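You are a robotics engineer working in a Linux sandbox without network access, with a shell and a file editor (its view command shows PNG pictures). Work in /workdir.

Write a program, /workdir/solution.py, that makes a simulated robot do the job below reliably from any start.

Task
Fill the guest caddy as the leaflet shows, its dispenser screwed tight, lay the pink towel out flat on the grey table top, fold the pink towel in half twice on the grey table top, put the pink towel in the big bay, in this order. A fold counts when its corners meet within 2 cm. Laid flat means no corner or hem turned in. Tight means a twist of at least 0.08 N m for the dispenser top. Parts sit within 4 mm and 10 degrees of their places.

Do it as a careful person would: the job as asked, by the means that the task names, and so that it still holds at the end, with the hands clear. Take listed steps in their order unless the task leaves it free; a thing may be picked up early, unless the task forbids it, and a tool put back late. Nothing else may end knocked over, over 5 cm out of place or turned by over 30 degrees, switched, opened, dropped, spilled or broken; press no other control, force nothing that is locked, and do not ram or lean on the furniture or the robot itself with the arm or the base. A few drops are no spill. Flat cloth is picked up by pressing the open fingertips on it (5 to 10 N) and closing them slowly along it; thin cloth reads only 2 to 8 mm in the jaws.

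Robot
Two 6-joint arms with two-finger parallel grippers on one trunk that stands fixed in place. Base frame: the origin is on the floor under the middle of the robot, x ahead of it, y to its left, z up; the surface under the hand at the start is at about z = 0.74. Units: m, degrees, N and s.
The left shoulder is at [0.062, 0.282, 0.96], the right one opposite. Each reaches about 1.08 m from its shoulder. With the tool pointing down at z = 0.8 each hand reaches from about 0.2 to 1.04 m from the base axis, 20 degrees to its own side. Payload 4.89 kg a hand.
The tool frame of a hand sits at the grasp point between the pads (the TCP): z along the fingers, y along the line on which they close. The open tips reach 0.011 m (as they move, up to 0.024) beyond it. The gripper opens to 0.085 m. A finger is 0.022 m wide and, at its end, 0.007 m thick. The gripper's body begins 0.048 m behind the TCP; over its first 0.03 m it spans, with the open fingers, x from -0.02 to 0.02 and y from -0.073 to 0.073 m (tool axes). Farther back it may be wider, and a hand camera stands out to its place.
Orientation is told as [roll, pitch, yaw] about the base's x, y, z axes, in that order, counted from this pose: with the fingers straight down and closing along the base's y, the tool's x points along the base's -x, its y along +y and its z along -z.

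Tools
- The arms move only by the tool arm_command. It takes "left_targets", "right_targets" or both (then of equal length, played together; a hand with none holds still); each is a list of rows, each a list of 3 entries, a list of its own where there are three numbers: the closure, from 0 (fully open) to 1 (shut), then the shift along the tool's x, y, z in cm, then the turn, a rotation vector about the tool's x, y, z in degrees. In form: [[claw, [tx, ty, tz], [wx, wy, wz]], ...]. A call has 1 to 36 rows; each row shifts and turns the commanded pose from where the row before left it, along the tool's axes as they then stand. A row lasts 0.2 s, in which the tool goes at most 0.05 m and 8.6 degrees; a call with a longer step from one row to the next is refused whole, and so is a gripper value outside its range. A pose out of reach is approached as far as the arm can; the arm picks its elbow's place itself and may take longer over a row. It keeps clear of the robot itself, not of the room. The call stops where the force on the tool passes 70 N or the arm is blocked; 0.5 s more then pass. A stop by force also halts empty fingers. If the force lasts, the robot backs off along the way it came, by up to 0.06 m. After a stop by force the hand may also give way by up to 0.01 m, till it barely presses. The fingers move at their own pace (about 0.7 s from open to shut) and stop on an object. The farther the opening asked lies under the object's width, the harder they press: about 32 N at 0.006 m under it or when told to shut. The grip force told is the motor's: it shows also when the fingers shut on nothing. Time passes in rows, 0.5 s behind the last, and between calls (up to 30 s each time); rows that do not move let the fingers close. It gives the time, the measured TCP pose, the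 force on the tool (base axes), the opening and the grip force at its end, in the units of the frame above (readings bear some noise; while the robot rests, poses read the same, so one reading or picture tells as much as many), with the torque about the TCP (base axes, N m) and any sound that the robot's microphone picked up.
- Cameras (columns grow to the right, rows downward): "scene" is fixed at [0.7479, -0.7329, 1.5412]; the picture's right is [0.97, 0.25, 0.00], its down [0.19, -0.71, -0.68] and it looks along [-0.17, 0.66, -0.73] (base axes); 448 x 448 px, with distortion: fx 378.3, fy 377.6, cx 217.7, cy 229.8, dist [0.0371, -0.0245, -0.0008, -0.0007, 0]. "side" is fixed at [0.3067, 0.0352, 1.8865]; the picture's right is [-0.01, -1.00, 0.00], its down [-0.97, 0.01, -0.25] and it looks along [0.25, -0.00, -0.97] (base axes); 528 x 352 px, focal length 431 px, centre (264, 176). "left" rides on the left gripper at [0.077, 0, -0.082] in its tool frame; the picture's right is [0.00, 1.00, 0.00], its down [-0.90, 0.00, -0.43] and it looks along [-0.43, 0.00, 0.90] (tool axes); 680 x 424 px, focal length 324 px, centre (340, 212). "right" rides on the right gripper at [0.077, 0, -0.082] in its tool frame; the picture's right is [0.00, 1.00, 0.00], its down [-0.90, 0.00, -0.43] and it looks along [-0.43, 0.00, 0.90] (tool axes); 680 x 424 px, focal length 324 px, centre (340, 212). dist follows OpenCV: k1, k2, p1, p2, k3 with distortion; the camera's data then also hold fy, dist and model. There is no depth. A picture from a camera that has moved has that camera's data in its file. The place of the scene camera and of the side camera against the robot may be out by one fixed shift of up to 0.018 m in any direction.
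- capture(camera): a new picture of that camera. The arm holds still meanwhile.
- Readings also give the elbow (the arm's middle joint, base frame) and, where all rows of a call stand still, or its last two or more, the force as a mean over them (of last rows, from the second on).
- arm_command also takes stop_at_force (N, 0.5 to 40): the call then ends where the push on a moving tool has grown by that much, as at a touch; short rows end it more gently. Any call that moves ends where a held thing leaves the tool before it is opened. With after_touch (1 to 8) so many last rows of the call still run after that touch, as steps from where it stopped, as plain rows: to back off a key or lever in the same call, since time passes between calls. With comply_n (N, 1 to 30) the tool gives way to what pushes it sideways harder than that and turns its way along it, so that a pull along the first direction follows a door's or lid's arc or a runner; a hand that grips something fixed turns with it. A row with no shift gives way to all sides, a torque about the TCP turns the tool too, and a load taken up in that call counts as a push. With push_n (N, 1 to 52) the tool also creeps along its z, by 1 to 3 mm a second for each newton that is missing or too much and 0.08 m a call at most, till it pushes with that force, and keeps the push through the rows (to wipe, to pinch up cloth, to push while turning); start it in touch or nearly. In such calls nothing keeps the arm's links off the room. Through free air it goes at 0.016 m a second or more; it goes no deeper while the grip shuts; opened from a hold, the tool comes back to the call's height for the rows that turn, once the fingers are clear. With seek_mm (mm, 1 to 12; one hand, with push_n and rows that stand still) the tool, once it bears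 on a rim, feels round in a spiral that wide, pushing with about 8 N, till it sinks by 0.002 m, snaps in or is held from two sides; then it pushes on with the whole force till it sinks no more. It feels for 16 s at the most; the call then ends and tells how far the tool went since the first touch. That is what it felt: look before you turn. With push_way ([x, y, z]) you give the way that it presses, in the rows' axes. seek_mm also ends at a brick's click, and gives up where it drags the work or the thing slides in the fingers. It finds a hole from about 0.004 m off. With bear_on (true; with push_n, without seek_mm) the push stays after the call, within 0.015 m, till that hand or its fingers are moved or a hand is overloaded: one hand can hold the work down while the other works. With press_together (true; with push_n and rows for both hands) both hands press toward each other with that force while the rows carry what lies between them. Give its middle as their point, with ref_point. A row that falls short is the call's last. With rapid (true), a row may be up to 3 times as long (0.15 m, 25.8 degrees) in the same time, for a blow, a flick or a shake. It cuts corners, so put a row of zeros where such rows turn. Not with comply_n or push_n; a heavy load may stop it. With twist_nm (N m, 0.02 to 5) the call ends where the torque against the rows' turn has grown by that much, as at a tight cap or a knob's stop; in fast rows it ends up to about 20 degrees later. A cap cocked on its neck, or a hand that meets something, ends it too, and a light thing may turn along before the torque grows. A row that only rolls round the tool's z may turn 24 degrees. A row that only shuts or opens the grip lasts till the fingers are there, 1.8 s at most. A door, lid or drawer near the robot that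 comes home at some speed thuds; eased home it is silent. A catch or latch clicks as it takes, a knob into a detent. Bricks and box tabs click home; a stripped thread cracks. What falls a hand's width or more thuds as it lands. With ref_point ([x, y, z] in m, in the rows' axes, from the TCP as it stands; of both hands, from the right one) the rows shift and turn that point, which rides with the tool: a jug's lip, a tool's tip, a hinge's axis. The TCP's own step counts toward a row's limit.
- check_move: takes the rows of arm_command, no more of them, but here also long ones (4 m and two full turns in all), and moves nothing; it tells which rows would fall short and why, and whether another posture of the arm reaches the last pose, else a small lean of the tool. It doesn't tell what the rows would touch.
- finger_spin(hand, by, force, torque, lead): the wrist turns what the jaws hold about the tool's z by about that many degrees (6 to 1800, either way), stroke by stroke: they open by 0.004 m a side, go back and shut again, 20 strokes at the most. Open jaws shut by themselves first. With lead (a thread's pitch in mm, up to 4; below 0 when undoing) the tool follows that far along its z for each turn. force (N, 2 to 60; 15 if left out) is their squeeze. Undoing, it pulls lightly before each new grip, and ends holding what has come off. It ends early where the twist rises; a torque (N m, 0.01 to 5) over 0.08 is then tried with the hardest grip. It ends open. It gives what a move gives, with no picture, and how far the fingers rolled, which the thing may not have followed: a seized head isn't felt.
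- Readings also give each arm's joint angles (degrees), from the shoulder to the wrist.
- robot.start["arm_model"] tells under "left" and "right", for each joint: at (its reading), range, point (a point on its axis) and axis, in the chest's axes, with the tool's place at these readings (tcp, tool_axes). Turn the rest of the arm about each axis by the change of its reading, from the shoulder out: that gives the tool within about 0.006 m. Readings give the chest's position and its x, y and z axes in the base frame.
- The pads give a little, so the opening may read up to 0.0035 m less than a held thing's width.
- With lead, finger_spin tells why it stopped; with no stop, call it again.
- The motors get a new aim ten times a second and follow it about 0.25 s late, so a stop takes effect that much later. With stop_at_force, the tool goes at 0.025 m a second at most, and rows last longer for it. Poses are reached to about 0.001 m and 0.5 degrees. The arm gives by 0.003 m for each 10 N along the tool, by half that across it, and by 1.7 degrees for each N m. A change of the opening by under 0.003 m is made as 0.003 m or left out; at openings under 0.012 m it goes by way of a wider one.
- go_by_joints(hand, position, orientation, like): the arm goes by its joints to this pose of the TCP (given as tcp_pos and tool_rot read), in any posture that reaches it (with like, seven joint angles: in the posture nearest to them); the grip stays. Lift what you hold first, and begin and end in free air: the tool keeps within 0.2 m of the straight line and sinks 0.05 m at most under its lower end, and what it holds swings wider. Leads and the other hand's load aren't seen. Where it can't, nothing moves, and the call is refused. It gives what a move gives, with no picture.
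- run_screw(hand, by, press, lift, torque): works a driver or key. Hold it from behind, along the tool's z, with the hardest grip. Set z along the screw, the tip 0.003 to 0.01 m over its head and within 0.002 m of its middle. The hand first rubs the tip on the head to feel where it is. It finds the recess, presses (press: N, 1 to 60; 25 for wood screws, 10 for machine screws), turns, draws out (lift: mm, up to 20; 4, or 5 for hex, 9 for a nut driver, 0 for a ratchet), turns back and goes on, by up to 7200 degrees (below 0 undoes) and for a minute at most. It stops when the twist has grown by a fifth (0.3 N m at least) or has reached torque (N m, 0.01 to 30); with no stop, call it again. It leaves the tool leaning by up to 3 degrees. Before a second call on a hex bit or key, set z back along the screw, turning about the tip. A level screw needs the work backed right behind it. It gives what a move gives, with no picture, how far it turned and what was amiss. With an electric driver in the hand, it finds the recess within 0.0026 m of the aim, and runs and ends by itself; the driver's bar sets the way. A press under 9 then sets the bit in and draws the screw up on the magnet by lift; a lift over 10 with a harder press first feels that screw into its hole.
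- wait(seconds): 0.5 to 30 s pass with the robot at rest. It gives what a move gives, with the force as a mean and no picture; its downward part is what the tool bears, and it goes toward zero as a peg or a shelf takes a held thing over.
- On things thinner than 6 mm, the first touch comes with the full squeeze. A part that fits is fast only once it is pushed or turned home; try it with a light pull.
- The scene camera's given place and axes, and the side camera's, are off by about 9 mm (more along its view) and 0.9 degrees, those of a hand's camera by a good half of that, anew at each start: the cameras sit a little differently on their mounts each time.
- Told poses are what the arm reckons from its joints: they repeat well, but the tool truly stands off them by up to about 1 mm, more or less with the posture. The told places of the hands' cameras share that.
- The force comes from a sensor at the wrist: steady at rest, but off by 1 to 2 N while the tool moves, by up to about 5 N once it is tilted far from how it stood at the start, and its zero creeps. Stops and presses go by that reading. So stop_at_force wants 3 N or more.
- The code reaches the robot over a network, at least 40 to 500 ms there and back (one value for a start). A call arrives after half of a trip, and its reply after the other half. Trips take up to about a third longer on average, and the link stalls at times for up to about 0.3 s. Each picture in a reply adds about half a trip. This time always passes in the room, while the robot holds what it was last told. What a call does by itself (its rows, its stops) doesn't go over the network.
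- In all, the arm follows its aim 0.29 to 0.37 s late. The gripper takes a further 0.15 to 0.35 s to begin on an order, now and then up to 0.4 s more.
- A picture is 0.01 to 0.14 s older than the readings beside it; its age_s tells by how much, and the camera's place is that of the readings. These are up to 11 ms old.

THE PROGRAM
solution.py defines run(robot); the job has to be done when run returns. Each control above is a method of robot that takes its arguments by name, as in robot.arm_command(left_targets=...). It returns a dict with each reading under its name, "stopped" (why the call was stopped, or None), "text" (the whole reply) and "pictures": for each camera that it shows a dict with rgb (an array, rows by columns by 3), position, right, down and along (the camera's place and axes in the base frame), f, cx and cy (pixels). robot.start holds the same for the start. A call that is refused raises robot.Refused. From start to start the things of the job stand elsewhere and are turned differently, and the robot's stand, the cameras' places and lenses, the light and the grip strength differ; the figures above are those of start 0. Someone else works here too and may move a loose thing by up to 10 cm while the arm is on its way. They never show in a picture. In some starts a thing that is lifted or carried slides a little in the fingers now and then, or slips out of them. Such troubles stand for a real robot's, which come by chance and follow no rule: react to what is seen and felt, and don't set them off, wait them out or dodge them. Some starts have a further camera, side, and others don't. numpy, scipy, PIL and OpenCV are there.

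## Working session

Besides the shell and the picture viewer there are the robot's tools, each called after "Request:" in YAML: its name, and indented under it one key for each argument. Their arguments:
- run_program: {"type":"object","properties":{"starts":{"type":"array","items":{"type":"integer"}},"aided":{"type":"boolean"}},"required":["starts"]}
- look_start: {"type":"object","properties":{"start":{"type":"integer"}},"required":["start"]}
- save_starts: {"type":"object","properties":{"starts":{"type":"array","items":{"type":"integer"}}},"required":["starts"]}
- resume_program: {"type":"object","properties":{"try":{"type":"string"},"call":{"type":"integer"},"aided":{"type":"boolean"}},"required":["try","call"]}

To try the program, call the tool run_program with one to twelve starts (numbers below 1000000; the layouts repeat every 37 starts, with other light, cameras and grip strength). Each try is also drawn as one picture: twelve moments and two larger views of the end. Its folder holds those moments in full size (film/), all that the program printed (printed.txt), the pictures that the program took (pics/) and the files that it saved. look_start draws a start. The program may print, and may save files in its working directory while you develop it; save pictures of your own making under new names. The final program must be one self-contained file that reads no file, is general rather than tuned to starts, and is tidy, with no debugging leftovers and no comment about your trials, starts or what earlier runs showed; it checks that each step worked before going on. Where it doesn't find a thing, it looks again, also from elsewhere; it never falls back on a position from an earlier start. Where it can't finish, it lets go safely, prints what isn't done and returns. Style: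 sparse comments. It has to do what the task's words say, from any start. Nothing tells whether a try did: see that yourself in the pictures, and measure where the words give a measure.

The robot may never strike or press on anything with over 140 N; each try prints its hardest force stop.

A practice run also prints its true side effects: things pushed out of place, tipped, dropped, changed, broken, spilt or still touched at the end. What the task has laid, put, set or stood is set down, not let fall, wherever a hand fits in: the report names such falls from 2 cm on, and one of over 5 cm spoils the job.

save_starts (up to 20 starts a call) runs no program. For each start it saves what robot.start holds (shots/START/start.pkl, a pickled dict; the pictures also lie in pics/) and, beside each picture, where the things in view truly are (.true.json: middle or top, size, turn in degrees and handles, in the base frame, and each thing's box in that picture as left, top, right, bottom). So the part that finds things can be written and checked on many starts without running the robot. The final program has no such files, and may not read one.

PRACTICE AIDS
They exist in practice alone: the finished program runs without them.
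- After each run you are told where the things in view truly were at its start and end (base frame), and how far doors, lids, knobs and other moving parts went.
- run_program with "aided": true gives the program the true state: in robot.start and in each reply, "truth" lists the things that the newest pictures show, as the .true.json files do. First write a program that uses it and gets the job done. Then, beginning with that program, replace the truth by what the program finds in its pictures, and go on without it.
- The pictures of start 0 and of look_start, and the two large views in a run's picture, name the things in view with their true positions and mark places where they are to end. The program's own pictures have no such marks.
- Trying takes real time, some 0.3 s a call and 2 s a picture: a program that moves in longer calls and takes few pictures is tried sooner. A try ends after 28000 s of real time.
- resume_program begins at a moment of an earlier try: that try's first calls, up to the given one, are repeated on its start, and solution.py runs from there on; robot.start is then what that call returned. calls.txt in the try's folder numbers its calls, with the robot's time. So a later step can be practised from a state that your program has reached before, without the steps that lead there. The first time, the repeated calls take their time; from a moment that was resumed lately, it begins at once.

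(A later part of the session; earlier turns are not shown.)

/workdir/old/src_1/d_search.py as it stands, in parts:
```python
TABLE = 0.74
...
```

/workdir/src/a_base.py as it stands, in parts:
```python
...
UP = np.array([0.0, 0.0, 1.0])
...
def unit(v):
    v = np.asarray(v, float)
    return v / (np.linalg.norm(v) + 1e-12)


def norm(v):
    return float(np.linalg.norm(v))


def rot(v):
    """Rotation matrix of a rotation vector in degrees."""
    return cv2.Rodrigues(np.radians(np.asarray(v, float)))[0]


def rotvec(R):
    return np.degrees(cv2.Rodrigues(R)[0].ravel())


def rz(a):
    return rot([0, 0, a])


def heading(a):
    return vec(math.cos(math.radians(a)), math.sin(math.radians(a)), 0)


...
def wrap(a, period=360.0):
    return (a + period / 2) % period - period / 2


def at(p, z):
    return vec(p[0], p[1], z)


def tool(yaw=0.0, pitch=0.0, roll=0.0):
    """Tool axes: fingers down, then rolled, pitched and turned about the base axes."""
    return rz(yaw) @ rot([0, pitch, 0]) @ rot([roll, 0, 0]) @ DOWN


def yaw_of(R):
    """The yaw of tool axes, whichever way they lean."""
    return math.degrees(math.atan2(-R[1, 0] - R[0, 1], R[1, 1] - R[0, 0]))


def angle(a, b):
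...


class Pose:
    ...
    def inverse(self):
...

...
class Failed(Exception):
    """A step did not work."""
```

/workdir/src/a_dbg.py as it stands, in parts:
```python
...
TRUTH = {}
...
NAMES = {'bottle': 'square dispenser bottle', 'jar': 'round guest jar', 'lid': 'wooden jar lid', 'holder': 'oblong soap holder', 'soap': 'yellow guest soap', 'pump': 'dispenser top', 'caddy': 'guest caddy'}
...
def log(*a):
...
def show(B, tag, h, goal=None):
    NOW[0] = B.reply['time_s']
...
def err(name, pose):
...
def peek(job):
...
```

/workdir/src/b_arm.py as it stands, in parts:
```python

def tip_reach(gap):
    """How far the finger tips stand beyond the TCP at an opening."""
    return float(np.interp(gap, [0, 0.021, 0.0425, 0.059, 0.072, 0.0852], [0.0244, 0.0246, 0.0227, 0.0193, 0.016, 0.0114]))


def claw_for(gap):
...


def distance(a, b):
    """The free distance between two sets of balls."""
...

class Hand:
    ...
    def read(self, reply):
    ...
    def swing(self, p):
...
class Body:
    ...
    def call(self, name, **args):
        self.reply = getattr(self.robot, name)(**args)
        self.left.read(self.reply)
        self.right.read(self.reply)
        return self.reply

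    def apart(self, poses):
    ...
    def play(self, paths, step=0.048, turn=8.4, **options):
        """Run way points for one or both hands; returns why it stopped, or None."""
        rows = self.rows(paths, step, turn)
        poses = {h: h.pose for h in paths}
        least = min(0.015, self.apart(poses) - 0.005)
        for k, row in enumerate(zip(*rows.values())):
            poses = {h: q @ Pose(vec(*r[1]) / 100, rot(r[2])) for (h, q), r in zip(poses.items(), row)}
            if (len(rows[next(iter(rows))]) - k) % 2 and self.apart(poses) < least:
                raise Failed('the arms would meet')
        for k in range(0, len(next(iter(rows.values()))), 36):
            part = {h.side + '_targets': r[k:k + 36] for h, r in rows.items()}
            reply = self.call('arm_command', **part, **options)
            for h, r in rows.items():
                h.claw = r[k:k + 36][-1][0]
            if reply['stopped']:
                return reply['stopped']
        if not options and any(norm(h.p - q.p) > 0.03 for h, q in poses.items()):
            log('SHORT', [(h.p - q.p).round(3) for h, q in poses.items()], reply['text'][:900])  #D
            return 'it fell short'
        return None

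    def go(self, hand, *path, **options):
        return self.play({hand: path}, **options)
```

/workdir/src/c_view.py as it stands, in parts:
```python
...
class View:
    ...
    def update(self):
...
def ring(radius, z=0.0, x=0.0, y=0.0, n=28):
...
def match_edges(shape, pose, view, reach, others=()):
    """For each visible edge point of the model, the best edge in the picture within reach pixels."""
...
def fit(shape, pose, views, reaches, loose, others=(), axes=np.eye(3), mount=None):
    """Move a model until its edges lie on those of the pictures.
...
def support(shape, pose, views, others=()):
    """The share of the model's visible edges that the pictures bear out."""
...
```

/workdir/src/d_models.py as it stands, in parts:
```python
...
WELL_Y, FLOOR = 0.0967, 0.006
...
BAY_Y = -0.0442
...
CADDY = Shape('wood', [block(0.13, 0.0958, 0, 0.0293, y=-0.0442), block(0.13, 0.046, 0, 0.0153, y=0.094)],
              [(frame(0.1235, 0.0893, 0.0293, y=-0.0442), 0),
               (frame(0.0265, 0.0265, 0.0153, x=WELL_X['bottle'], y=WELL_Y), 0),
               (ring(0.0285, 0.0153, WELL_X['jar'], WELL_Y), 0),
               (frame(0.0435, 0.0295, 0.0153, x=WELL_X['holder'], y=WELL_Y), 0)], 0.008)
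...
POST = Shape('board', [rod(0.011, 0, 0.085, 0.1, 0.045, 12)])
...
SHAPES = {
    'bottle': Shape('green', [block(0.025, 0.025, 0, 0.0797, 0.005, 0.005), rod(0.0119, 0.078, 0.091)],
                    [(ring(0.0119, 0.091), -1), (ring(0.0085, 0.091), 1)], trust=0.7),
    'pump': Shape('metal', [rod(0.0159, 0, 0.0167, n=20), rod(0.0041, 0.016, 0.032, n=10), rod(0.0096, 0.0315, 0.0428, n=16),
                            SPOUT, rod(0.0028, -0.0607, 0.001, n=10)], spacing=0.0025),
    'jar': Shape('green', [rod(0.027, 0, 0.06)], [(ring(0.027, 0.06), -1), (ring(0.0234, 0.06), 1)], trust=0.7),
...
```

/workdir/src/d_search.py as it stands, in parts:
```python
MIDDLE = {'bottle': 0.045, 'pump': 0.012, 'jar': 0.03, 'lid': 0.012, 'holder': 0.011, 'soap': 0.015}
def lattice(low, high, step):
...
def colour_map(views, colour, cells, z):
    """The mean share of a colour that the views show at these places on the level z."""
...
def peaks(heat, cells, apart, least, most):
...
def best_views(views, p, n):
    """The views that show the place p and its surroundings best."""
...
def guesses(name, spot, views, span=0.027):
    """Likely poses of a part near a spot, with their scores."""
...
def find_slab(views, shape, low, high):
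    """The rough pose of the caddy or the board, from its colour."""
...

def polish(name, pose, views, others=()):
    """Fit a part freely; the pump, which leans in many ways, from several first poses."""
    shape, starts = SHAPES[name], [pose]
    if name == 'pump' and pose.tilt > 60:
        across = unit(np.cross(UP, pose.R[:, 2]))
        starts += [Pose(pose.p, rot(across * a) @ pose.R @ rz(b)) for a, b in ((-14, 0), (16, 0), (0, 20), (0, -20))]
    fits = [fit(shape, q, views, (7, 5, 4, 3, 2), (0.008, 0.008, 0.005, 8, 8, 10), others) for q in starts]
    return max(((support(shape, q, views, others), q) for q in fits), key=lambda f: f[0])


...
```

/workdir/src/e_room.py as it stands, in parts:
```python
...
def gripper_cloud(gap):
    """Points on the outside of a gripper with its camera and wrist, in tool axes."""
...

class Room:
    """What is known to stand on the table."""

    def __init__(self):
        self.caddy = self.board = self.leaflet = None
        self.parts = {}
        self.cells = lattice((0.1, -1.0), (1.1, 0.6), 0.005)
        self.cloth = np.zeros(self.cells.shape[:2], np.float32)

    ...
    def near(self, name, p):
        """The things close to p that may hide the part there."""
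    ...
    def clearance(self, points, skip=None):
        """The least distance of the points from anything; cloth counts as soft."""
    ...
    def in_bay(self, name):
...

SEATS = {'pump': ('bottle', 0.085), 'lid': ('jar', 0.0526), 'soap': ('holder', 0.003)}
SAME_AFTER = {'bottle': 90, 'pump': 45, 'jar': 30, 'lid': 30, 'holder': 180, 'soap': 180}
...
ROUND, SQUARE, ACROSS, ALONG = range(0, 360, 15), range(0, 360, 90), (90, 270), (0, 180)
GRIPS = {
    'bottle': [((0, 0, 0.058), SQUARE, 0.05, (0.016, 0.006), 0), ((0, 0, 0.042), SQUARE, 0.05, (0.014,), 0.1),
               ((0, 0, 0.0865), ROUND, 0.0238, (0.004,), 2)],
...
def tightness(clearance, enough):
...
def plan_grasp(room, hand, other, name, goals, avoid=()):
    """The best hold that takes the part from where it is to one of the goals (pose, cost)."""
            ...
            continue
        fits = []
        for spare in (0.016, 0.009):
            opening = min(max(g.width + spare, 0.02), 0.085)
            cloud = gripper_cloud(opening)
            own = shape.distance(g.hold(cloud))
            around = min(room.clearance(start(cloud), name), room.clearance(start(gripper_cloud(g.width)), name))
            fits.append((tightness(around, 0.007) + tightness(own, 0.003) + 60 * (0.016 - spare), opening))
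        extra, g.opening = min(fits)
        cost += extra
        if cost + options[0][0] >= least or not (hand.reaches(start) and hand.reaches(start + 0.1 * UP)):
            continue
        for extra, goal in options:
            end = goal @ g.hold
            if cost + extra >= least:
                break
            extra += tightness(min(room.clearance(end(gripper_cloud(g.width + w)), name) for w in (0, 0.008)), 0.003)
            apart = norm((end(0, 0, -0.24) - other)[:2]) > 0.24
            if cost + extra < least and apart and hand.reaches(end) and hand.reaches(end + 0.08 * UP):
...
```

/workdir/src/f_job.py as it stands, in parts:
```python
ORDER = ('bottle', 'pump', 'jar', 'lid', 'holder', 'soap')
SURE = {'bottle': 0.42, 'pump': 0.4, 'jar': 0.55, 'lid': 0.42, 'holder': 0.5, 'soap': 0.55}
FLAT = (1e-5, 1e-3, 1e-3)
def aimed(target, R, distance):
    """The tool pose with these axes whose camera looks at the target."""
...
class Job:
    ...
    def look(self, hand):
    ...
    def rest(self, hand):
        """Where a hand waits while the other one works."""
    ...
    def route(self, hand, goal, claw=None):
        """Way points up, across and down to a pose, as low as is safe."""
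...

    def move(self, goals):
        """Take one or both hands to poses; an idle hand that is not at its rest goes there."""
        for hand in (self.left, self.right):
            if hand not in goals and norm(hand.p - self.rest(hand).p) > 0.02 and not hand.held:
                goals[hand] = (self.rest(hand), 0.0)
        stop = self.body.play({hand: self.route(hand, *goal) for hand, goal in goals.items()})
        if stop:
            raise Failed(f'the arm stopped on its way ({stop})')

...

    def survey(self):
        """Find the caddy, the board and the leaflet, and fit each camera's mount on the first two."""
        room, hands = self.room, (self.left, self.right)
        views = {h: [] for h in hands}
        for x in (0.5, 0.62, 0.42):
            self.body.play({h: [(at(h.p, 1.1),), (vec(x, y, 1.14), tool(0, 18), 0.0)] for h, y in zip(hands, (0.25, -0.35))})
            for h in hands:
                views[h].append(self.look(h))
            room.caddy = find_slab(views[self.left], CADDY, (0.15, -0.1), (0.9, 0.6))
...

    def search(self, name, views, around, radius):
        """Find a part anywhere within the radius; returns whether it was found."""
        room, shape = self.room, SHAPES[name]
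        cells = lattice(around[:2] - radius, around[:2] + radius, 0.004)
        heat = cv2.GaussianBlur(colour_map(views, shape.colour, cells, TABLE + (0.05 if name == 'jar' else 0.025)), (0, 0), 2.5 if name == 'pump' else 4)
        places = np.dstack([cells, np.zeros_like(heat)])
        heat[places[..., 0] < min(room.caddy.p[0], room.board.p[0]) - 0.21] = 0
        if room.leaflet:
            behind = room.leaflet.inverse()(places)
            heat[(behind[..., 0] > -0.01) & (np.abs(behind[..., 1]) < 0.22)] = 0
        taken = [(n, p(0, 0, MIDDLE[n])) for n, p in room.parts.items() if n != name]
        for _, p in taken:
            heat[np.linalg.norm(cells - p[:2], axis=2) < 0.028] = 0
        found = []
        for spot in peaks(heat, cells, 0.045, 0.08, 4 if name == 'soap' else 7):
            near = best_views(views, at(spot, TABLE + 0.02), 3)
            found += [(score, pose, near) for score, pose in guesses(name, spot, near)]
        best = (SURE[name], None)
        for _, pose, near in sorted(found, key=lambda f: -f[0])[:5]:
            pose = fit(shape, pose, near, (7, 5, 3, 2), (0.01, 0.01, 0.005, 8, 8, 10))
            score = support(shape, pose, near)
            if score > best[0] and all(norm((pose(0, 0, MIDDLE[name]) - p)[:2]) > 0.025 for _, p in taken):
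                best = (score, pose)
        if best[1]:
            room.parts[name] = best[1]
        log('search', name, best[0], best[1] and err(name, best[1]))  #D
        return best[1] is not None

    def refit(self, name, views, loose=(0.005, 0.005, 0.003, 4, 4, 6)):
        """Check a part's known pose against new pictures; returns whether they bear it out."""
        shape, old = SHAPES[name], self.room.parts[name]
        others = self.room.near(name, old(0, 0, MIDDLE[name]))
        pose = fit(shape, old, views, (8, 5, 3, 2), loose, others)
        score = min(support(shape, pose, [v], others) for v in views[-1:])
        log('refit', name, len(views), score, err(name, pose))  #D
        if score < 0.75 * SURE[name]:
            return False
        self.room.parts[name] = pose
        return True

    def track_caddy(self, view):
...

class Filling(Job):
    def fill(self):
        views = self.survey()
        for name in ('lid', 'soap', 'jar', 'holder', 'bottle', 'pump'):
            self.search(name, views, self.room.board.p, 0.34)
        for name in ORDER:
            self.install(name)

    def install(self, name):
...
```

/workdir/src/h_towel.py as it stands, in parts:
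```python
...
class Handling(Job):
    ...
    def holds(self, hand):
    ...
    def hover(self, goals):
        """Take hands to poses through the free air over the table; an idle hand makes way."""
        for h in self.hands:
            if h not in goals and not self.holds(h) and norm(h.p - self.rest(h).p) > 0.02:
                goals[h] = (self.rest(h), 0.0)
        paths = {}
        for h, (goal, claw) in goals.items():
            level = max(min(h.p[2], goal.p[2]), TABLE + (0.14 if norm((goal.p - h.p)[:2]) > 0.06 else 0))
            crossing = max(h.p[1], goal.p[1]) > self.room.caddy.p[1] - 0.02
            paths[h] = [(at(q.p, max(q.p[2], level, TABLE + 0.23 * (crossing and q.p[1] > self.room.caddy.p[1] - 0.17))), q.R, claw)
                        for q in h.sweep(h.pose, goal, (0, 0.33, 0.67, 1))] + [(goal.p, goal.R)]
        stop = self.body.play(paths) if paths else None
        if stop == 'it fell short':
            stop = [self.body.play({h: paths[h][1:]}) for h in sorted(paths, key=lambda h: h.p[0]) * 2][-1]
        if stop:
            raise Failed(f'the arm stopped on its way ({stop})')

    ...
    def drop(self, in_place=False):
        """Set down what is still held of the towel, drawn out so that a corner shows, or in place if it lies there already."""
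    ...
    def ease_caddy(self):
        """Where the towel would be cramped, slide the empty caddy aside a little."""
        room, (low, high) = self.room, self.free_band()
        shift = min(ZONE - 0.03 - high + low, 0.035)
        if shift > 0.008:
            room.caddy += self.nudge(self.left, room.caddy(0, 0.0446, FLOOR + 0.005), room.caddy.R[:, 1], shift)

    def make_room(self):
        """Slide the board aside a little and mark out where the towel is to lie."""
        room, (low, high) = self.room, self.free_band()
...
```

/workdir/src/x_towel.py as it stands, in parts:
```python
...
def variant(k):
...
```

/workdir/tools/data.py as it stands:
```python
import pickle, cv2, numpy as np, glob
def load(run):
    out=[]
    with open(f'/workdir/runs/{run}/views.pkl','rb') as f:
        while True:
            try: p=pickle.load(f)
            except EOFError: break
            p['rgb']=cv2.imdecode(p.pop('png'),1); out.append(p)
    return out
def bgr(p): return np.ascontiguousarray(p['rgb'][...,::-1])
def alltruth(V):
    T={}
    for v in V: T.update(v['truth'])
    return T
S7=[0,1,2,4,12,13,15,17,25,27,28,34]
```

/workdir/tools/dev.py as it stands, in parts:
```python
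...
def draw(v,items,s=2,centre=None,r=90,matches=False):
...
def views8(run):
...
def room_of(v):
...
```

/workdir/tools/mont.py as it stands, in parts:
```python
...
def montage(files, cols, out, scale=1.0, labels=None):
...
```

```bash
cd /workdir; cat > /tmp/a1.py <<'E'
exec(open('/workdir/tools/dev.py').read())
np.set_printoptions(suppress=True,precision=3,linewidth=170)
V=views8('008_start12'); ims=[]
for v in V:
    if v.tag in (15,16,18,19):
        room=room_of(v); print(v.tag,v.cam,room.parts['pump'].p,room.parts['pump'].tilt,v.raw['truth'].get('dispenser top'))
        o=room.near('pump',room.parts['pump'](0,0,.012))
        sc,q=polish('pump',room.parts['pump'],[v],o); TRUTH.update(v.raw['truth']); print(sc,err('pump',q))
        ims.append(draw(v,[(SHAPES['pump'],q),(POST,room.board)],2,q(0,0,0),130))
montage(ims,2,'v/a.png')
E
python /tmp/a1.py
```

```text
15 right [ 0.529 -0.329  0.764] 106.21743666976322 {'name': 'dispenser top', 'centre': [0.522, -0.337, 0.774], 'size': [0.032, 0.048, 0.105], 'yaw': 132.0, 'tilt': 122, 'foot_top_z': [0.729, 0.819]}
0.5738941639549923 err [ 2.7  1.  -2.9] tilt 123/122
16 right [ 0.531 -0.328  0.765] 106.72796923222388 {'name': 'dispenser top', 'centre': [0.522, -0.337, 0.774], 'size': [0.032, 0.048, 0.105], 'yaw': 132.0, 'tilt': 122, 'foot_top_z': [0.729, 0.819]}
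0.591921184251788 err [ 2.7  0.6 -3. ] tilt 122/122
18 right [ 0.53  -0.328  0.766] 107.70074337701865 {'name': 'dispenser top', 'centre': [0.522, -0.337, 0.774], 'size': [0.032, 0.048, 0.105], 'yaw': 132.0, 'tilt': 122, 'foot_top_z': [0.729, 0.819]}
0.5936613499552851 err [ 2.6  0.6 -2.8] tilt 122/122
19 right [ 0.531 -0.328  0.767] 108.26765424247004 {'name': 'dispenser top', 'centre': [0.522, -0.337, 0.774], 'size': [0.032, 0.048, 0.105], 'yaw': 132.0, 'tilt': 122, 'foot_top_z': [0.729, 0.819]}
0.6025963240996763 err [ 2.6 -2.1  0.7] tilt 110/122
```

View /workdir/v/a.png

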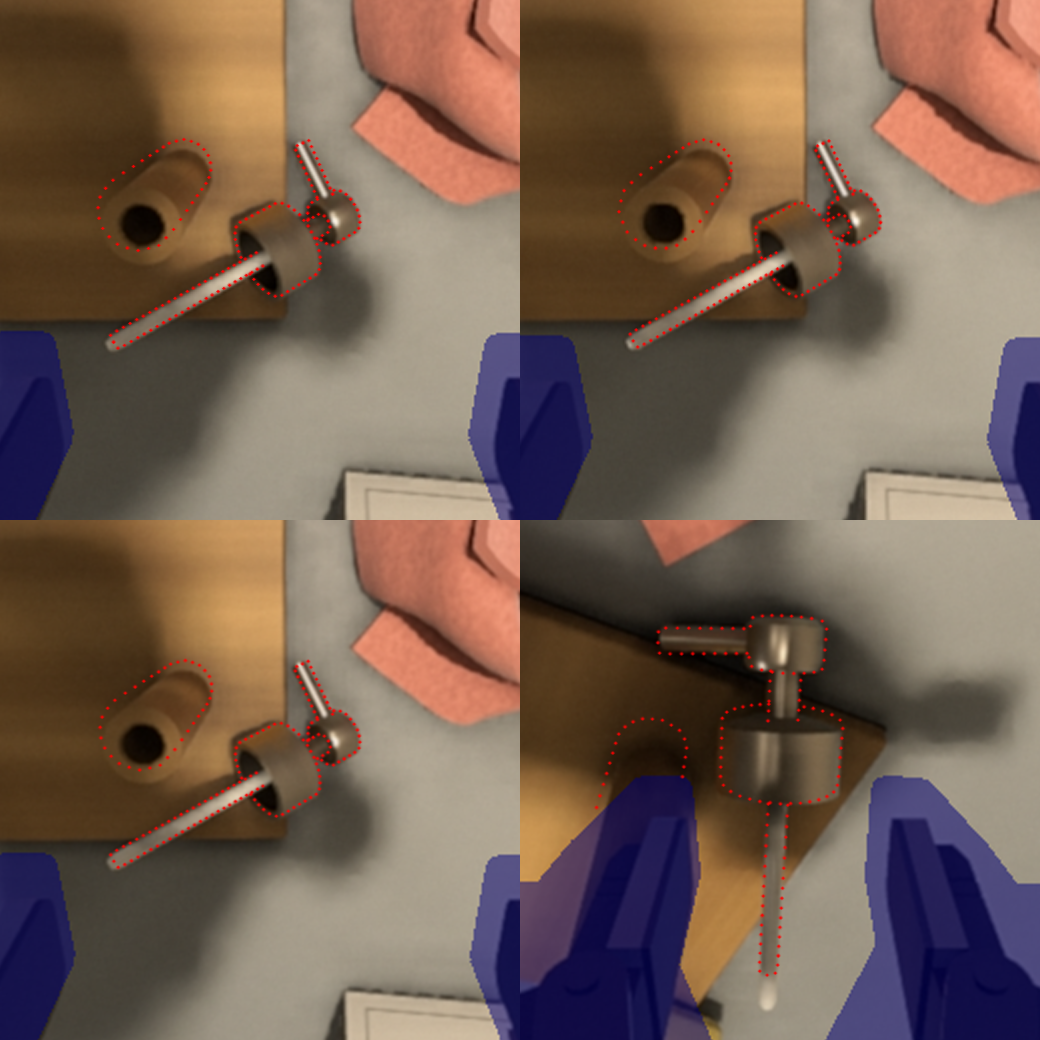

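```bash
cd /workdir; python - <<'E'
import re
s=open('src/f_job.py').read()
head=s[:s.index('class Filling(Job):')]
old=head[head.index('    def move(self, goals):'):head.index('    def survey(self):')]
new='''    def move(self, hand, goal, claw=None):
        """Take a hand to a pose while the other one makes way, or after it has."""
        other = self.other(hand)
        goals = {other: (self.rest(other), 0.0)} if norm(other.p - self.rest(other).p) > 0.02 else {}
        goals[hand] = (goal, claw)
        try:
            stop = self.body.play({h: self.route(h, *g) for h, g in goals.items()})
        except Failed:
            stop = FELL_SHORT
        if stop == FELL_SHORT:
            stop = [self.body.play({h: self.route(h, *g)}) for h, g in goals.items()][-1]
        if stop:
            raise Failed(f'the arm stopped on its way ({stop})')

    def views(self, hand, target, distance=0.24, yaws=(0,)):
        """Pictures of a place, from those of these sides that the hand can reach."""
        views = []
        for yaw in yaws:
            for pitch, more in ((10, 0), (22, 0), (-8, 0), (25, 0.08), (38, 0.08), (-22, 0.05)):
                pose = aimed(target, tool(yaw, pitch), distance + more)
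                if hand.reaches(pose) and self.room.clearance(pose(gripper_cloud(0.085))) > 0.02:
                    self.move(hand, pose, None if hand.held else 0.0)
                    views.append(self.look(hand))
                    break
        return views

'''
head=head.replace(old,new)
old=head[head.index('    def search(self, name'):]
new='''    def search(self, name, views, around, radius):
        """Find a part anywhere within the radius; returns whether it was found."""
        room, shape = self.room, SHAPES[name]
        cells = lattice(around[:2] - radius, around[:2] + radius, 0.004)
        heat = cv2.GaussianBlur(colour_map(views, shape.colour, cells, TABLE + (0.05 if name == 'jar' else 0.025)), (0, 0), 2.5 if name == 'pump' else 4)
        places = np.dstack([cells, np.zeros_like(heat)])
        heat[places[..., 0] < min(room.caddy.p[0], room.board.p[0]) - 0.21] = 0
        if room.leaflet:
            behind = room.leaflet.inverse()(places)
            heat[(behind[..., 0] > -0.01) & (np.abs(behind[..., 1]) < 0.22)] = 0
        taken = [p(0, 0, MIDDLE[n]) for n, p in room.parts.items() if n != name and SEATS.get(name, [''])[0] != n]
        for p in taken:
            heat[np.linalg.norm(cells - p[:2], axis=2) < 0.028] = 0
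        spots = []
        if name in ('lid', 'pump') and norm((around - room.caddy.p)[:2]) < 0.25:
            heat[(np.abs(room.caddy.inverse()(places)[..., :2]) < 0.16).all(axis=2)] = 0
            spots = [room.caddy(x, y, 0)[:2] for x in np.linspace(-0.096, 0.096, 5) for y in np.linspace(-0.106, 0.102, 5)]
        found = []
        for spot in spots + peaks(heat, cells, 0.045, 0.08, 4 if name == 'soap' else 7):
            near = best_views(views, at(spot, TABLE + 0.02), 3)
            found += [(score, pose, near) for score, pose in guesses(name, spot, near)]
        best = (SURE[name], None)
        for _, pose, near in sorted(found, key=lambda f: -f[0])[:5]:
            pose = fit(shape, pose, near, (7, 5, 3, 2), (0.01, 0.01, 0.005, 8, 8, 10))
            score = support(shape, pose, near)
            if score > best[0] and all(norm((pose(0, 0, MIDDLE[name]) - p)[:2]) > 0.025 for p in taken):
                best = (score, pose)
        if best[1]:
            room.parts[name] = best[1]
        log('search', name, best[0], best[1] and err(name, best[1]))  #D
        return best[1] is not None

    def refit(self, name, views, loose=(0.005, 0.005, 0.003, 4, 4, 6), share=0.7):
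        """Check a part's known pose against new pictures; returns whether the last one bears it out."""
        room, shape, old = self.room, SHAPES[name], self.room.parts[name]
        others = room.near(name, old(0, 0, MIDDLE[name]))
        pose = fit_leaning(old, views, others) if name == 'pump' and old.tilt > 60 else fit(shape, old, views, (8, 5, 3, 2), loose, others)
        if room.in_bay(name):
            resting = fit_resting(name, pose, views, TABLE + FLOOR, others)
            pose = resting if support(shape, resting, views, others) + 0.08 > support(shape, pose, views, others) else pose
        score = support(shape, pose, views[-1:], others)
        log('refit', name, len(views), score, err(name, pose))  #D
        if score < share * SURE[name]:
            return False
        room.parts[name] = pose
        return True

    def find_caddy(self, hand):
        """Look for the caddy anew; what is in it has gone along with it."""
        room, old = self.room, self.room.caddy
        views = self.views(hand, old(0, -0.05 * (hand is self.right), 0), 0.42, (0, 50))
        rough = find_slab(views, CADDY, old.p[:2] - 0.36, old.p[:2] + 0.36) if views else None
        if not rough:
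            raise Failed('the caddy is not to be seen')
        room.caddy = fit(CADDY, rough, views, (20, 12, 6, 4, 3, 2), (0.01, 0.01) + FLAT + (3,))
        log('find caddy', (room.caddy.p - old.p) * 1000, room.caddy.yaw, support(CADDY, room.caddy, views), err('caddy', room.caddy))  #D
        for name, pose in room.parts.items():
            if (np.abs(old.inverse()(pose.p)[:2]) < 0.14).all() and not (hand.held and hand.held[0] == name):
                room.parts[name] = room.caddy @ old.inverse() @ pose

    def track_caddy(self, hand, view):
        """Follow small shifts of the caddy; returns False if it had to be looked for."""
        room = self.room
        others = [(SHAPES[n], p) for n, p in room.parts.items() if norm(p.p - room.caddy.p) < 0.25]
        pose = fit(CADDY, room.caddy, [view], (6, 4, 2), (0.003, 0.003) + FLAT + (1,), others)
        edges, score = match_edges(CADDY, pose, view, 2, others), support(CADDY, pose, [view], others)
        log('caddy', (pose.p - room.caddy.p)[:2] * 1000, pose.yaw, score, edges and len(edges[0]), err('caddy', pose))  #D
        if edges and len(edges[0]) > 30 and score < 0.3:
            self.find_caddy(hand)
            return False
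        if hand is self.left and score > 0.3:
            room.caddy = pose
        return True
'''
head=head.replace(old,new)
open('src/f_job.py','w').write(head)

s=open('src/d_search.py').read()
old=s[s.index('def polish('):]
new='''def fit_leaning(pose, views, others):
    """Fit the lying pump, which leans in many ways, from several first poses."""
    shape, across = SHAPES['pump'], unit(np.cross(UP, pose.R[:, 2]))
    starts = [Pose(pose.p, rot(across * a) @ pose.R @ rz(b)) for a, b in ((0, 0), (-14, 0), (16, 0), (0, 20), (0, -20))]
    fits = [fit(shape, q, views, (7, 5, 4, 3, 2), (0.008, 0.008, 0.004, 8, 8, 10), others) for q in starts]
    return max(fits, key=lambda q: support(shape, q, views, others))


def fit_resting(name, pose, views, level, others):
    """Fit a part on the assumption that it rests on a level surface."""
    shape = SHAPES[name]
    for reaches in ((8, 6, 4), (3, 2)):
        if name == 'pump':
            R = rot(unit(np.cross(UP, pose.R[:, 2])) * (102.7 - pose.tilt)) @ pose.R
            low = (shape.pieces[0] @ R[2]).min()
            axes, loose = np.c_[unit(at(R[:, 2], 0)), unit(np.cross(UP, R[:, 2])), UP], (0.005, 0.005, 0.0005, 2, 0.7, 6)
            R = max((R @ rz(a) for a in range(-24, 25, 8)), key=lambda Q: support(shape, Pose(pose.p, Q), views[-1:]))
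        else:
            k = np.abs(pose.R[2]).argmax()
            axis = pose.R[:, k] * np.sign(pose.R[2, k])
            R = rot(unit(np.cross(axis, UP)) * angle(axis, UP)) @ pose.R
            low = (shape.points @ R[2]).min()
            axes, loose = np.eye(3), (0.005, 0.005, 0.0005, 0.3, 0.3, 6)
        p = pose(0, 0, MIDDLE[name]) - R[:, 2] * MIDDLE[name]
        pose = fit(shape, Pose(at(p, level - low), R), views, reaches, loose, others, axes)
    return pose


def fit_held(name, pose, view):
    """Fit a part in the jaws, where it may have slid or swung."""
    shape, hand = SHAPES[name], view.hand
    pads, across = hand(0, 0, 0.012), hand.R[:, 1]
    starts = [pose] + [pose + d * unit(across * across[2] - UP) for d in (0.007, 0.014)]
    starts += [Pose(pads, rot(across * a)) @ (pose + -pads) for a in (12, -12)]
    fits = [fit(shape, q, [view], (10, 6, 4, 2), (0.003, 0.0005, 0.002, 0.7, 4, 0.7), axes=hand.R) for q in starts]
    return max(fits, key=lambda q: support(shape, q, [view]) + 0.07 * (q is fits[0]))
'''
open('src/d_search.py','w').write(s.replace(old,new))

s=open('src/b_arm.py').read()
s=s.replace("return 'it fell short'","return FELL_SHORT").replace('''

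def tip_reach(gap):''','''

FELL_SHORT = 'it fell short'


def tip_reach(gap):''',1)
s=s.replace('''        self.reply = getattr(self.robot, name)(**args)
''','''        try:
            self.reply = getattr(self.robot, name)(**args)
        except self.robot.Refused as refusal:
            raise Failed(f'the robot refused ({refusal})') from None
''')
s=s.replace('''    def go(self, hand, *path, **options):
        return self.play({hand: path}, **options)
''','''    def go(self, hand, *path, **options):
        return self.play({hand: path}, **options)

    def roll(self, hand, by, rate, **options):
        """Turn the wrist clockwise, by at most this rate in a row; returns why it stopped, or None."""
        n = math.ceil(abs(by) / rate)
        rows = [[hand.claw, [0, 0, 0], [0, 0, by / n]]] * n
        return self.call('arm_command', **{hand.side + '_targets': rows}, **options)['stopped']
''')
open('src/b_arm.py','w').write(s)
s=open('src/h_towel.py').read()
open('src/h_towel.py','w').write(s.replace("stop == 'it fell short'","stop == FELL_SHORT"))

s=open('src/e_room.py').read()
s=s.replace("'soap': ('holder', 0.003)","'soap': ('holder', 0.0045)")
s=s.replace("""[((0, 0, 0.058), SQUARE, 0.05, (0.016, 0.006), 0), ((0, 0, 0.042), SQUARE, 0.05, (0.014,), 0.1),""","""[((0, 0, 0.058), SQUARE, 0.05, (0.016, 0.008), 0), ((0, 0, 0.042), SQUARE, 0.05, (0.013,), 0.1),""")
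s=s.replace('''        extra, g.opening = min(fits)
        cost += extra
''','''        extra, g.opening = min(fits)
        cost += extra + tightness(shape.distance(g.hold(throat(g.width))) + 0.002, 0.003)
''')
s=s.replace('''class Room:''','''def throat(gap):
    """Points where the links of the fingers come inward, in tool axes."""
    return np.array([(x, s * (gap / 2 - 0.004), tip_reach(gap) - h) for x in (-0.011, 0, 0.011) for s in (-1, 1) for h in (0.041, 0.05)])


class Room:''')
open('src/e_room.py','w').write(s)
E
cat > src/g_fill.py <<'E'


COLLAR, PAST_SPOUT = 0.0318, 0.076


class Filling(Job):
    """Fitting the parts. The right hand brings each one to the caddy's bay, the left one takes it on from there."""

    def find_parts(self, views):
        for name in ('lid', 'soap', 'jar', 'holder', 'bottle', 'pump'):
            self.search(name, views, self.room.board.p, 0.34)

    def install(self, name):
        self.tried, self.staged, self.turned = [], False, 0
        for _ in range(12):
            try:
                hand, views = self.sight(name)
                if not self.is_seated(name):
                    self.advance(hand, name, views)
                elif name != 'pump' or self.screw():
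                    return
            except Failed as trouble:
                print(f'{name}: {trouble}')
                log('FAILED', name, trouble)  #D
                self.back_off()
        raise Failed(f'the {name} could not be fitted')

    def is_seated(self, name):
        pose, goal, slack = self.room.parts[name], self.room.goal(name), 2 if name == 'pump' else 1
        turn = abs(wrap(pose.yaw - goal.yaw, SAME_AFTER[name])) if SAME_AFTER[name] >= 90 else 0
        if norm(pose.p - goal.p) < 0.03: log('seated?', name, (pose.p - goal.p) * 1000, pose.tilt, turn, TRUTH.get(NAMES[name]))  #D
        return norm((pose.p - goal.p)[:2]) < 0.0035 * slack and abs(pose.p[2] - goal.p[2]) < 0.0045 * slack and pose.tilt < 6 * slack and turn < 8

    def hand_for(self, name):
        return self.left if self.room.parts[name].p[1] > self.room.caddy.p[1] - 0.14 else self.right

    def sight(self, name):
        """Look at a part from close by, and farther afield if it is not there; returns the hand for it and its pictures."""
        room, staged = self.room, self.staged
        self.staged = False
        if staged and name != 'pump':
            return self.left, []
        for k in range(3):
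            if name in room.parts:
                hand, spot = self.hand_for(name), room.parts[name](0, 0, MIDDLE[name])
                views = self.views(hand, spot, 0.23, (35, -35) if name == 'pump' and hand is self.right else (0,))
                if views and hand is self.left and not self.track_caddy(hand, views[0]):
                    continue
                loose = (0.003, 0.003, 0.002, 3, 3, 6) if norm(room.parts[name].p - room.goal(name).p) < 0.012 else (0.005, 0.005, 0.003, 4, 4, 6)
                if views and self.refit(name, views, loose):
                    return hand, views
                views += self.views(hand, at(spot, TABLE), 0.38, (40, -40))
                if self.search(name, views, spot, 0.2):
                    if hand is self.hand_for(name):
                        return hand, best_views(views, room.parts[name].p, 2)
                    continue
            for hand, middle in ((self.right, room.board(0.05, 0.05, 0)), (self.left, room.caddy(0.05, -0.05, 0))):
                views = [v for yaw in (70, 0, -70) for v in self.views(hand, middle + (0.1 + 0.03 * k) * heading(yaw + 20 * k), 0.4, (yaw,))]
                if views and self.search(name, views, middle, 0.45):
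                    break
        raise Failed('it is not to be seen')

    def advance(self, hand, name, views):
        """Bring a part one carry nearer to its place."""
        room, pose = self.room, self.room.parts[name]
        stage, home = room.caddy(0, BAY_Y - 0.015, FLOOR), room.goal(name)
        turns, goals = [rz(a) for a in range(0, 360, SAME_AFTER[name])], []
        if hand is self.left and (name == 'pump' or pose.tilt < 30):
            goals += [(Pose(home.p, home.R @ R), 0) for R in turns]
        elif name != 'pump':
            goals += [(Pose(stage, room.caddy.R @ R), 0) for R in turns]
        if pose.tilt > 30 and (hand is self.right or not room.in_bay(name)):
            for spin in (12, 168) if name == 'pump' else range(0, 360, 90):
                R = room.caddy.R @ rot([-103 if name == 'pump' else -90, 0, 0]) @ rz(spin)
                p = room.caddy(-0.03, BAY_Y, FLOOR) - R[:, 2] * (0 if name == 'pump' else MIDDLE[name])
                goals.append((Pose(at(p, stage[2] - (SHAPES[name].points @ R[2]).min()), R), 3))
        grasp = self.pick(hand, name, goals, views)
        final = norm(grasp.goal.p - home.p) < 0.02
        self.put(hand, name, grasp, final)
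        self.staged = not final

    def pick(self, hand, name, goals, views):
        room, shape = self.room, SHAPES[name]
        for _ in range(3):
            grasp = plan_grasp(room, hand, self.rest(self.other(hand)).p, name, goals, self.tried)
            if not grasp:
                raise Failed('no way to take it')
            start = room.parts[name] @ grasp.hold
            log('plan', name, hand.side, grasp.cost, 'w', grasp.width, grasp.opening, 'yaw', round(yaw_of(start.R)), 'lean', round(angle(start.R[:, 2], -UP)), 'goal tilt', round(grasp.goal.tilt))  #D
            back = tip_reach(grasp.opening) - grasp.hold.inverse()(shape.points)[:, 2].min() + 0.025
            self.move(hand, start + -min(back, 0.09) * start.R[:, 2], claw_for(grasp.opening))
            views = views[-2:] + [self.look(hand)]
            if not self.refit(name, views, share=0.55 if name == 'pump' else 0.7):
                raise Failed('it is no longer there')
            if norm((room.parts[name] @ grasp.hold).p - start.p) < 0.006:
                break
        start = room.parts[name] @ grasp.hold
        z = start.R[:, 2]
        stop = self.body.go(hand, (start.p - z * ((start.p - hand.p) @ z - 0.005), start.R), (start.p,), step=0.005, stop_at_force=6)
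        show(self.body, 'down', hand, start.p)  #D
        if stop and (start.p - hand.p) @ z > 0.005:
            self.tried.append(grasp)
            raise Failed('the fingers met something on the way down')
        self.body.go(hand, (None, None, 1.0))
        show(self.body, 'shut', hand)  #D
        if abs(hand.gap - grasp.width) > 0.005:
            self.tried.append(grasp)
            self.body.go(hand, (None, None, claw_for(grasp.opening)))
            raise Failed('the grip missed')
        grip = hand.pose.inverse() @ room.parts[name]
        hand.held = (name, grip + (0, (grasp.hold.inverse().p - grip.p)[1], 0))
        self.origin, self.width = hand.pose, grasp.width
        return grasp

    def feel_grip(self, hand):
        name, grip = hand.held
        if hand.gap < min(0.004, self.width / 2):
            pose, hand.held = hand.pose @ grip, None
            self.room.parts[name] = Pose(at(pose.p, min(pose.p[2], TABLE + 0.02)), pose.R)
            raise Failed('it slipped from the fingers')
        if abs(hand.gap - self.width) > 0.007:
            raise Failed('it has shifted in the fingers')

    def bring(self, hand, pose):
        """Carry what is held to a pose, feeling whether it stays in the jaws."""
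        self.feel_grip(hand)
        try:
            self.move(hand, pose)
        except Failed:
            self.feel_grip(hand)
            self.move(hand, pose)
        self.feel_grip(hand)

    def lower(self, hand, end, first=None):
        """Go down toward a pose till what is held touches; returns how far above it the hand is then."""
        heights = np.r_[np.arange(hand.p[2] - end.p[2], 0.008, -0.0048), np.arange(0.006, -0.005, -0.002)]
        self.body.go(hand, *([(first,)] if first is not None else []), *[(end.p + h * UP, end.R) for h in heights], stop_at_force=4)
        show(self.body, 'lower', hand, end.p)  #D
        return hand.p[2] - end.p[2]

    def let_go(self, hand):
        name, grip = hand.held
        self.room.parts[name], hand.held = hand.pose @ grip, None
        self.body.go(hand, (None, None, claw_for(max(hand.gap + 0.01, 0.02))), (None,), (hand.p - 0.05 * hand.R[:, 2],), step=0.025)

    def put(self, hand, name, grasp, final):
        room = self.room
        place = (room.goal(name) if final else room.caddy).inverse() @ grasp.goal
        depth = {'pump': 0.068, 'lid': 0.008, 'soap': 0.02}.get(name, 0.01) if final else 0.003

        def end():
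            return (room.goal(name) if final else room.caddy) @ place @ hand.held[1].inverse()

        self.body.go(hand, (hand.p + 0.025 * UP,), step=0.02)
        show(self.body, 'lifted', hand)  #D
        for k in range(3):
            self.bring(hand, end() + (depth + 0.025) * UP)
            view = self.look(hand)
            room.parts[name] = fit_held(name, hand.pose @ hand.held[1], view)
            q = room.parts[name]; log('in hand', name, support(SHAPES[name], q, [view]), (hand.pose.inverse()(q(0, 0, MIDDLE[name])) - hand.held[1](0, 0, MIDDLE[name])) * 1000, rotvec(hand.R.T @ q.R @ hand.held[1].R.T).round(1), err(name, q))  #D
            hand.held = (name, hand.pose.inverse() @ room.parts[name])
            if not self.track_caddy(hand, view):
                continue
            if not final or name not in SEATS or self.refit(SEATS[name][0], [view], (0.002, 0.002, 0.0003, 0.3, 0.3, 2), 0.5) or name != 'pump' or k:
                break
            self.find_caddy(hand)
        else:
            raise Failed('the caddy does not stay in its place')
        high = self.lower(hand, end())
        if final and name == 'pump' and 0.0035 < high < 0.012 and V['collar'] == 'seek':  #D
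            self.body.go(hand, (None,), push_n=8, seek_mm=3, push_way=(hand.R.T @ -UP).tolist()); show(self.body, 'seek', hand, end().p); high = hand.p[2] - end().p[2]  #D
        for offset in np.vstack([ring(0.0012, n=5), ring(0.0024, n=7)]) if final else ():
            if name == 'pump' and V['collar'] != 'peck': break  #D
            if not 0.004 < high < depth + 0.004 or high > 0.03:
                break
            high = self.lower(hand, end() + offset, hand.p + 0.003 * UP)
        if final and high > (0.01 if name == 'pump' else 0.004):
            self.tried.append(grasp)
            raise Failed('it does not go into its place')
        self.let_go(hand)

    def back_off(self):
        """Set down what is held where it came from, and draw the hands back."""
        for hand in self.hands:
            if hand.held:
                try:
                    self.body.go(hand, (hand.p + 0.03 * UP,), step=0.02)
                    self.move(hand, self.origin + 0.04 * UP)
                    self.lower(hand, self.origin)
                except Failed:
                    self.lower(hand, Pose(at(hand.p, TABLE + 0.03), hand.R))
                self.let_go(hand)
            if hand.p[2] < 0.9:
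                self.body.go(hand, (hand.p - 0.05 * hand.R[:, 2],), (at(hand.p - 0.05 * hand.R[:, 2], 0.95),))

    def screw(self):
        """Turn the pump by its collar, half a turn at a time so that the spout stays clear; returns whether it is tight."""
        hand, room = self.left, self.room
        grip = at(room.parts['bottle'].p, TABLE + FLOOR + 0.088 + tip_reach(COLLAR))
        last = hand.swing(grip) - 160
        stroke = 140 + (room.parts['pump'].yaw - last - 140) % 180
        self.move(hand, Pose(grip + 0.05 * UP, tool(last + stroke)), claw_for(PAST_SPOUT))
        if self.body.go(hand, (grip,), step=0.005, stop_at_force=6):
            raise Failed('the fingers met something on the way down')
        tight = False
        for _ in range(9):
            self.body.go(hand, (grip,), (None, None, 1.0))
            show(self.body, 'regrip', hand, grip)  #D
            if abs(hand.gap - COLLAR) > 0.004:
                break
            before = hand.q[5]
            stop = self.body.roll(hand, stroke, 10 if self.turned + stroke < V['fast'] else max(V['slow'], stroke / 36), push_n=4, twist_nm=0.13)
            self.turned += abs(hand.q[5] - before)
            room.parts['pump'] = Pose(room.parts['pump'].p, rz(-abs(hand.q[5] - before)) @ room.parts['pump'].R)
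            show(self.body, 'twist', hand, grip); log('   ', self.turned, hand.torque, hand.q[5])  #D
            if stop: peek(self); log('   ', TRUTH.get(NAMES['pump']), TRUTH.get(NAMES['bottle']), TRUTH.get(NAMES['caddy']))  #D
            if stop and self.turned < 300:
                self.body.roll(hand, -min(90, abs(hand.q[5] - before) + 1), 10)
                self.turned += 150
            tight = bool(stop) and self.turned > 450
            if stop:
                break
            self.body.go(hand, (None, None, claw_for(PAST_SPOUT)))
            stroke = 180
            self.body.roll(hand, -stroke, 23)
        self.body.go(hand, (None, None, claw_for(0.06)), (None,), (hand.p + 0.06 * UP,), step=0.03)
        if tight:
            self.sight('pump')
        return tight and self.is_seated('pump')
E
cat > src/j_run.py <<'E'


class Whole(Filling, Folding):
    def prepare(self):
        self.find_parts(self.survey())
        if self.ease_caddy():
            self.find_caddy(self.left)

    def clear_table(self):
        self.room.cloth[:] = 0
        self.make_room()

    def withdraw(self):
        """Leave nothing in the hands, and the hands clear of everything."""
        if any(h.held for h in self.hands):
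            self.back_off()
        elif any(self.holds(h) for h in self.hands):
            self.drop(in_place=True)
        if self.room.caddy:
            self.hover({})


def run(robot):
    job = Whole(robot)
    steps = [('find the things', job.prepare)]
    steps += [(f'fit the {name}', functools.partial(job.install, name)) for name in ORDER]
    steps += [('make room for the towel', job.clear_table), ('lay out, fold and stow the towel', job.put_away)]
    steps = steps[:variant(robot)]  #D
    try:
        while steps:
            steps[0][1]()
            steps.pop(0)
    except Failed as trouble:
        print(f'Stopped: {trouble}. Not done: {"; ".join(what for what, _ in steps)}.')
    try:
        job.withdraw()
    except Failed as trouble:
        print(f'The hands could not be drawn back: {trouble}.')
E
python - <<'E'
s=open('/workdir/src/h_towel.py').read()
s=s.replace('''        """Where the towel would be cramped, slide the empty caddy aside a little."""''','''        """Where the towel would be cramped, slide the empty caddy aside a little; returns whether it did."""''')
s=s.replace('''room.caddy.R[:, 1], shift)

    def make_room''','''room.caddy.R[:, 1], shift)
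        return shift > 0.008

    def make_room''')
open('/workdir/src/h_towel.py','w').write(s)
E
grep -n "return shift" src/h_towel.py; cat tools/startsmap.py; cat tools/tr.py
```

```text
217:        return shift > 0.008
import sys,pickle,re
m={round(pickle.load(open(f'/workdir/shots/{s}/start.pkl','rb'))['right_tcp_pos'][0],4):int(s) for s in sys.argv[1:]}
assert len(m)==len(sys.argv)-1
s=open('/workdir/src/x_towel.py').read(); open('/workdir/src/x_towel.py','w').write(re.sub(r'STARTS = .*','STARTS = %s'%m,s))
import json,glob,pickle
def truth(s):
    T={}
    for f in glob.glob(f'/workdir/shots/{s}/pics/*.true.json'):
        for t in json.load(open(f))['things']: T[t['name']]=t
    return T
```

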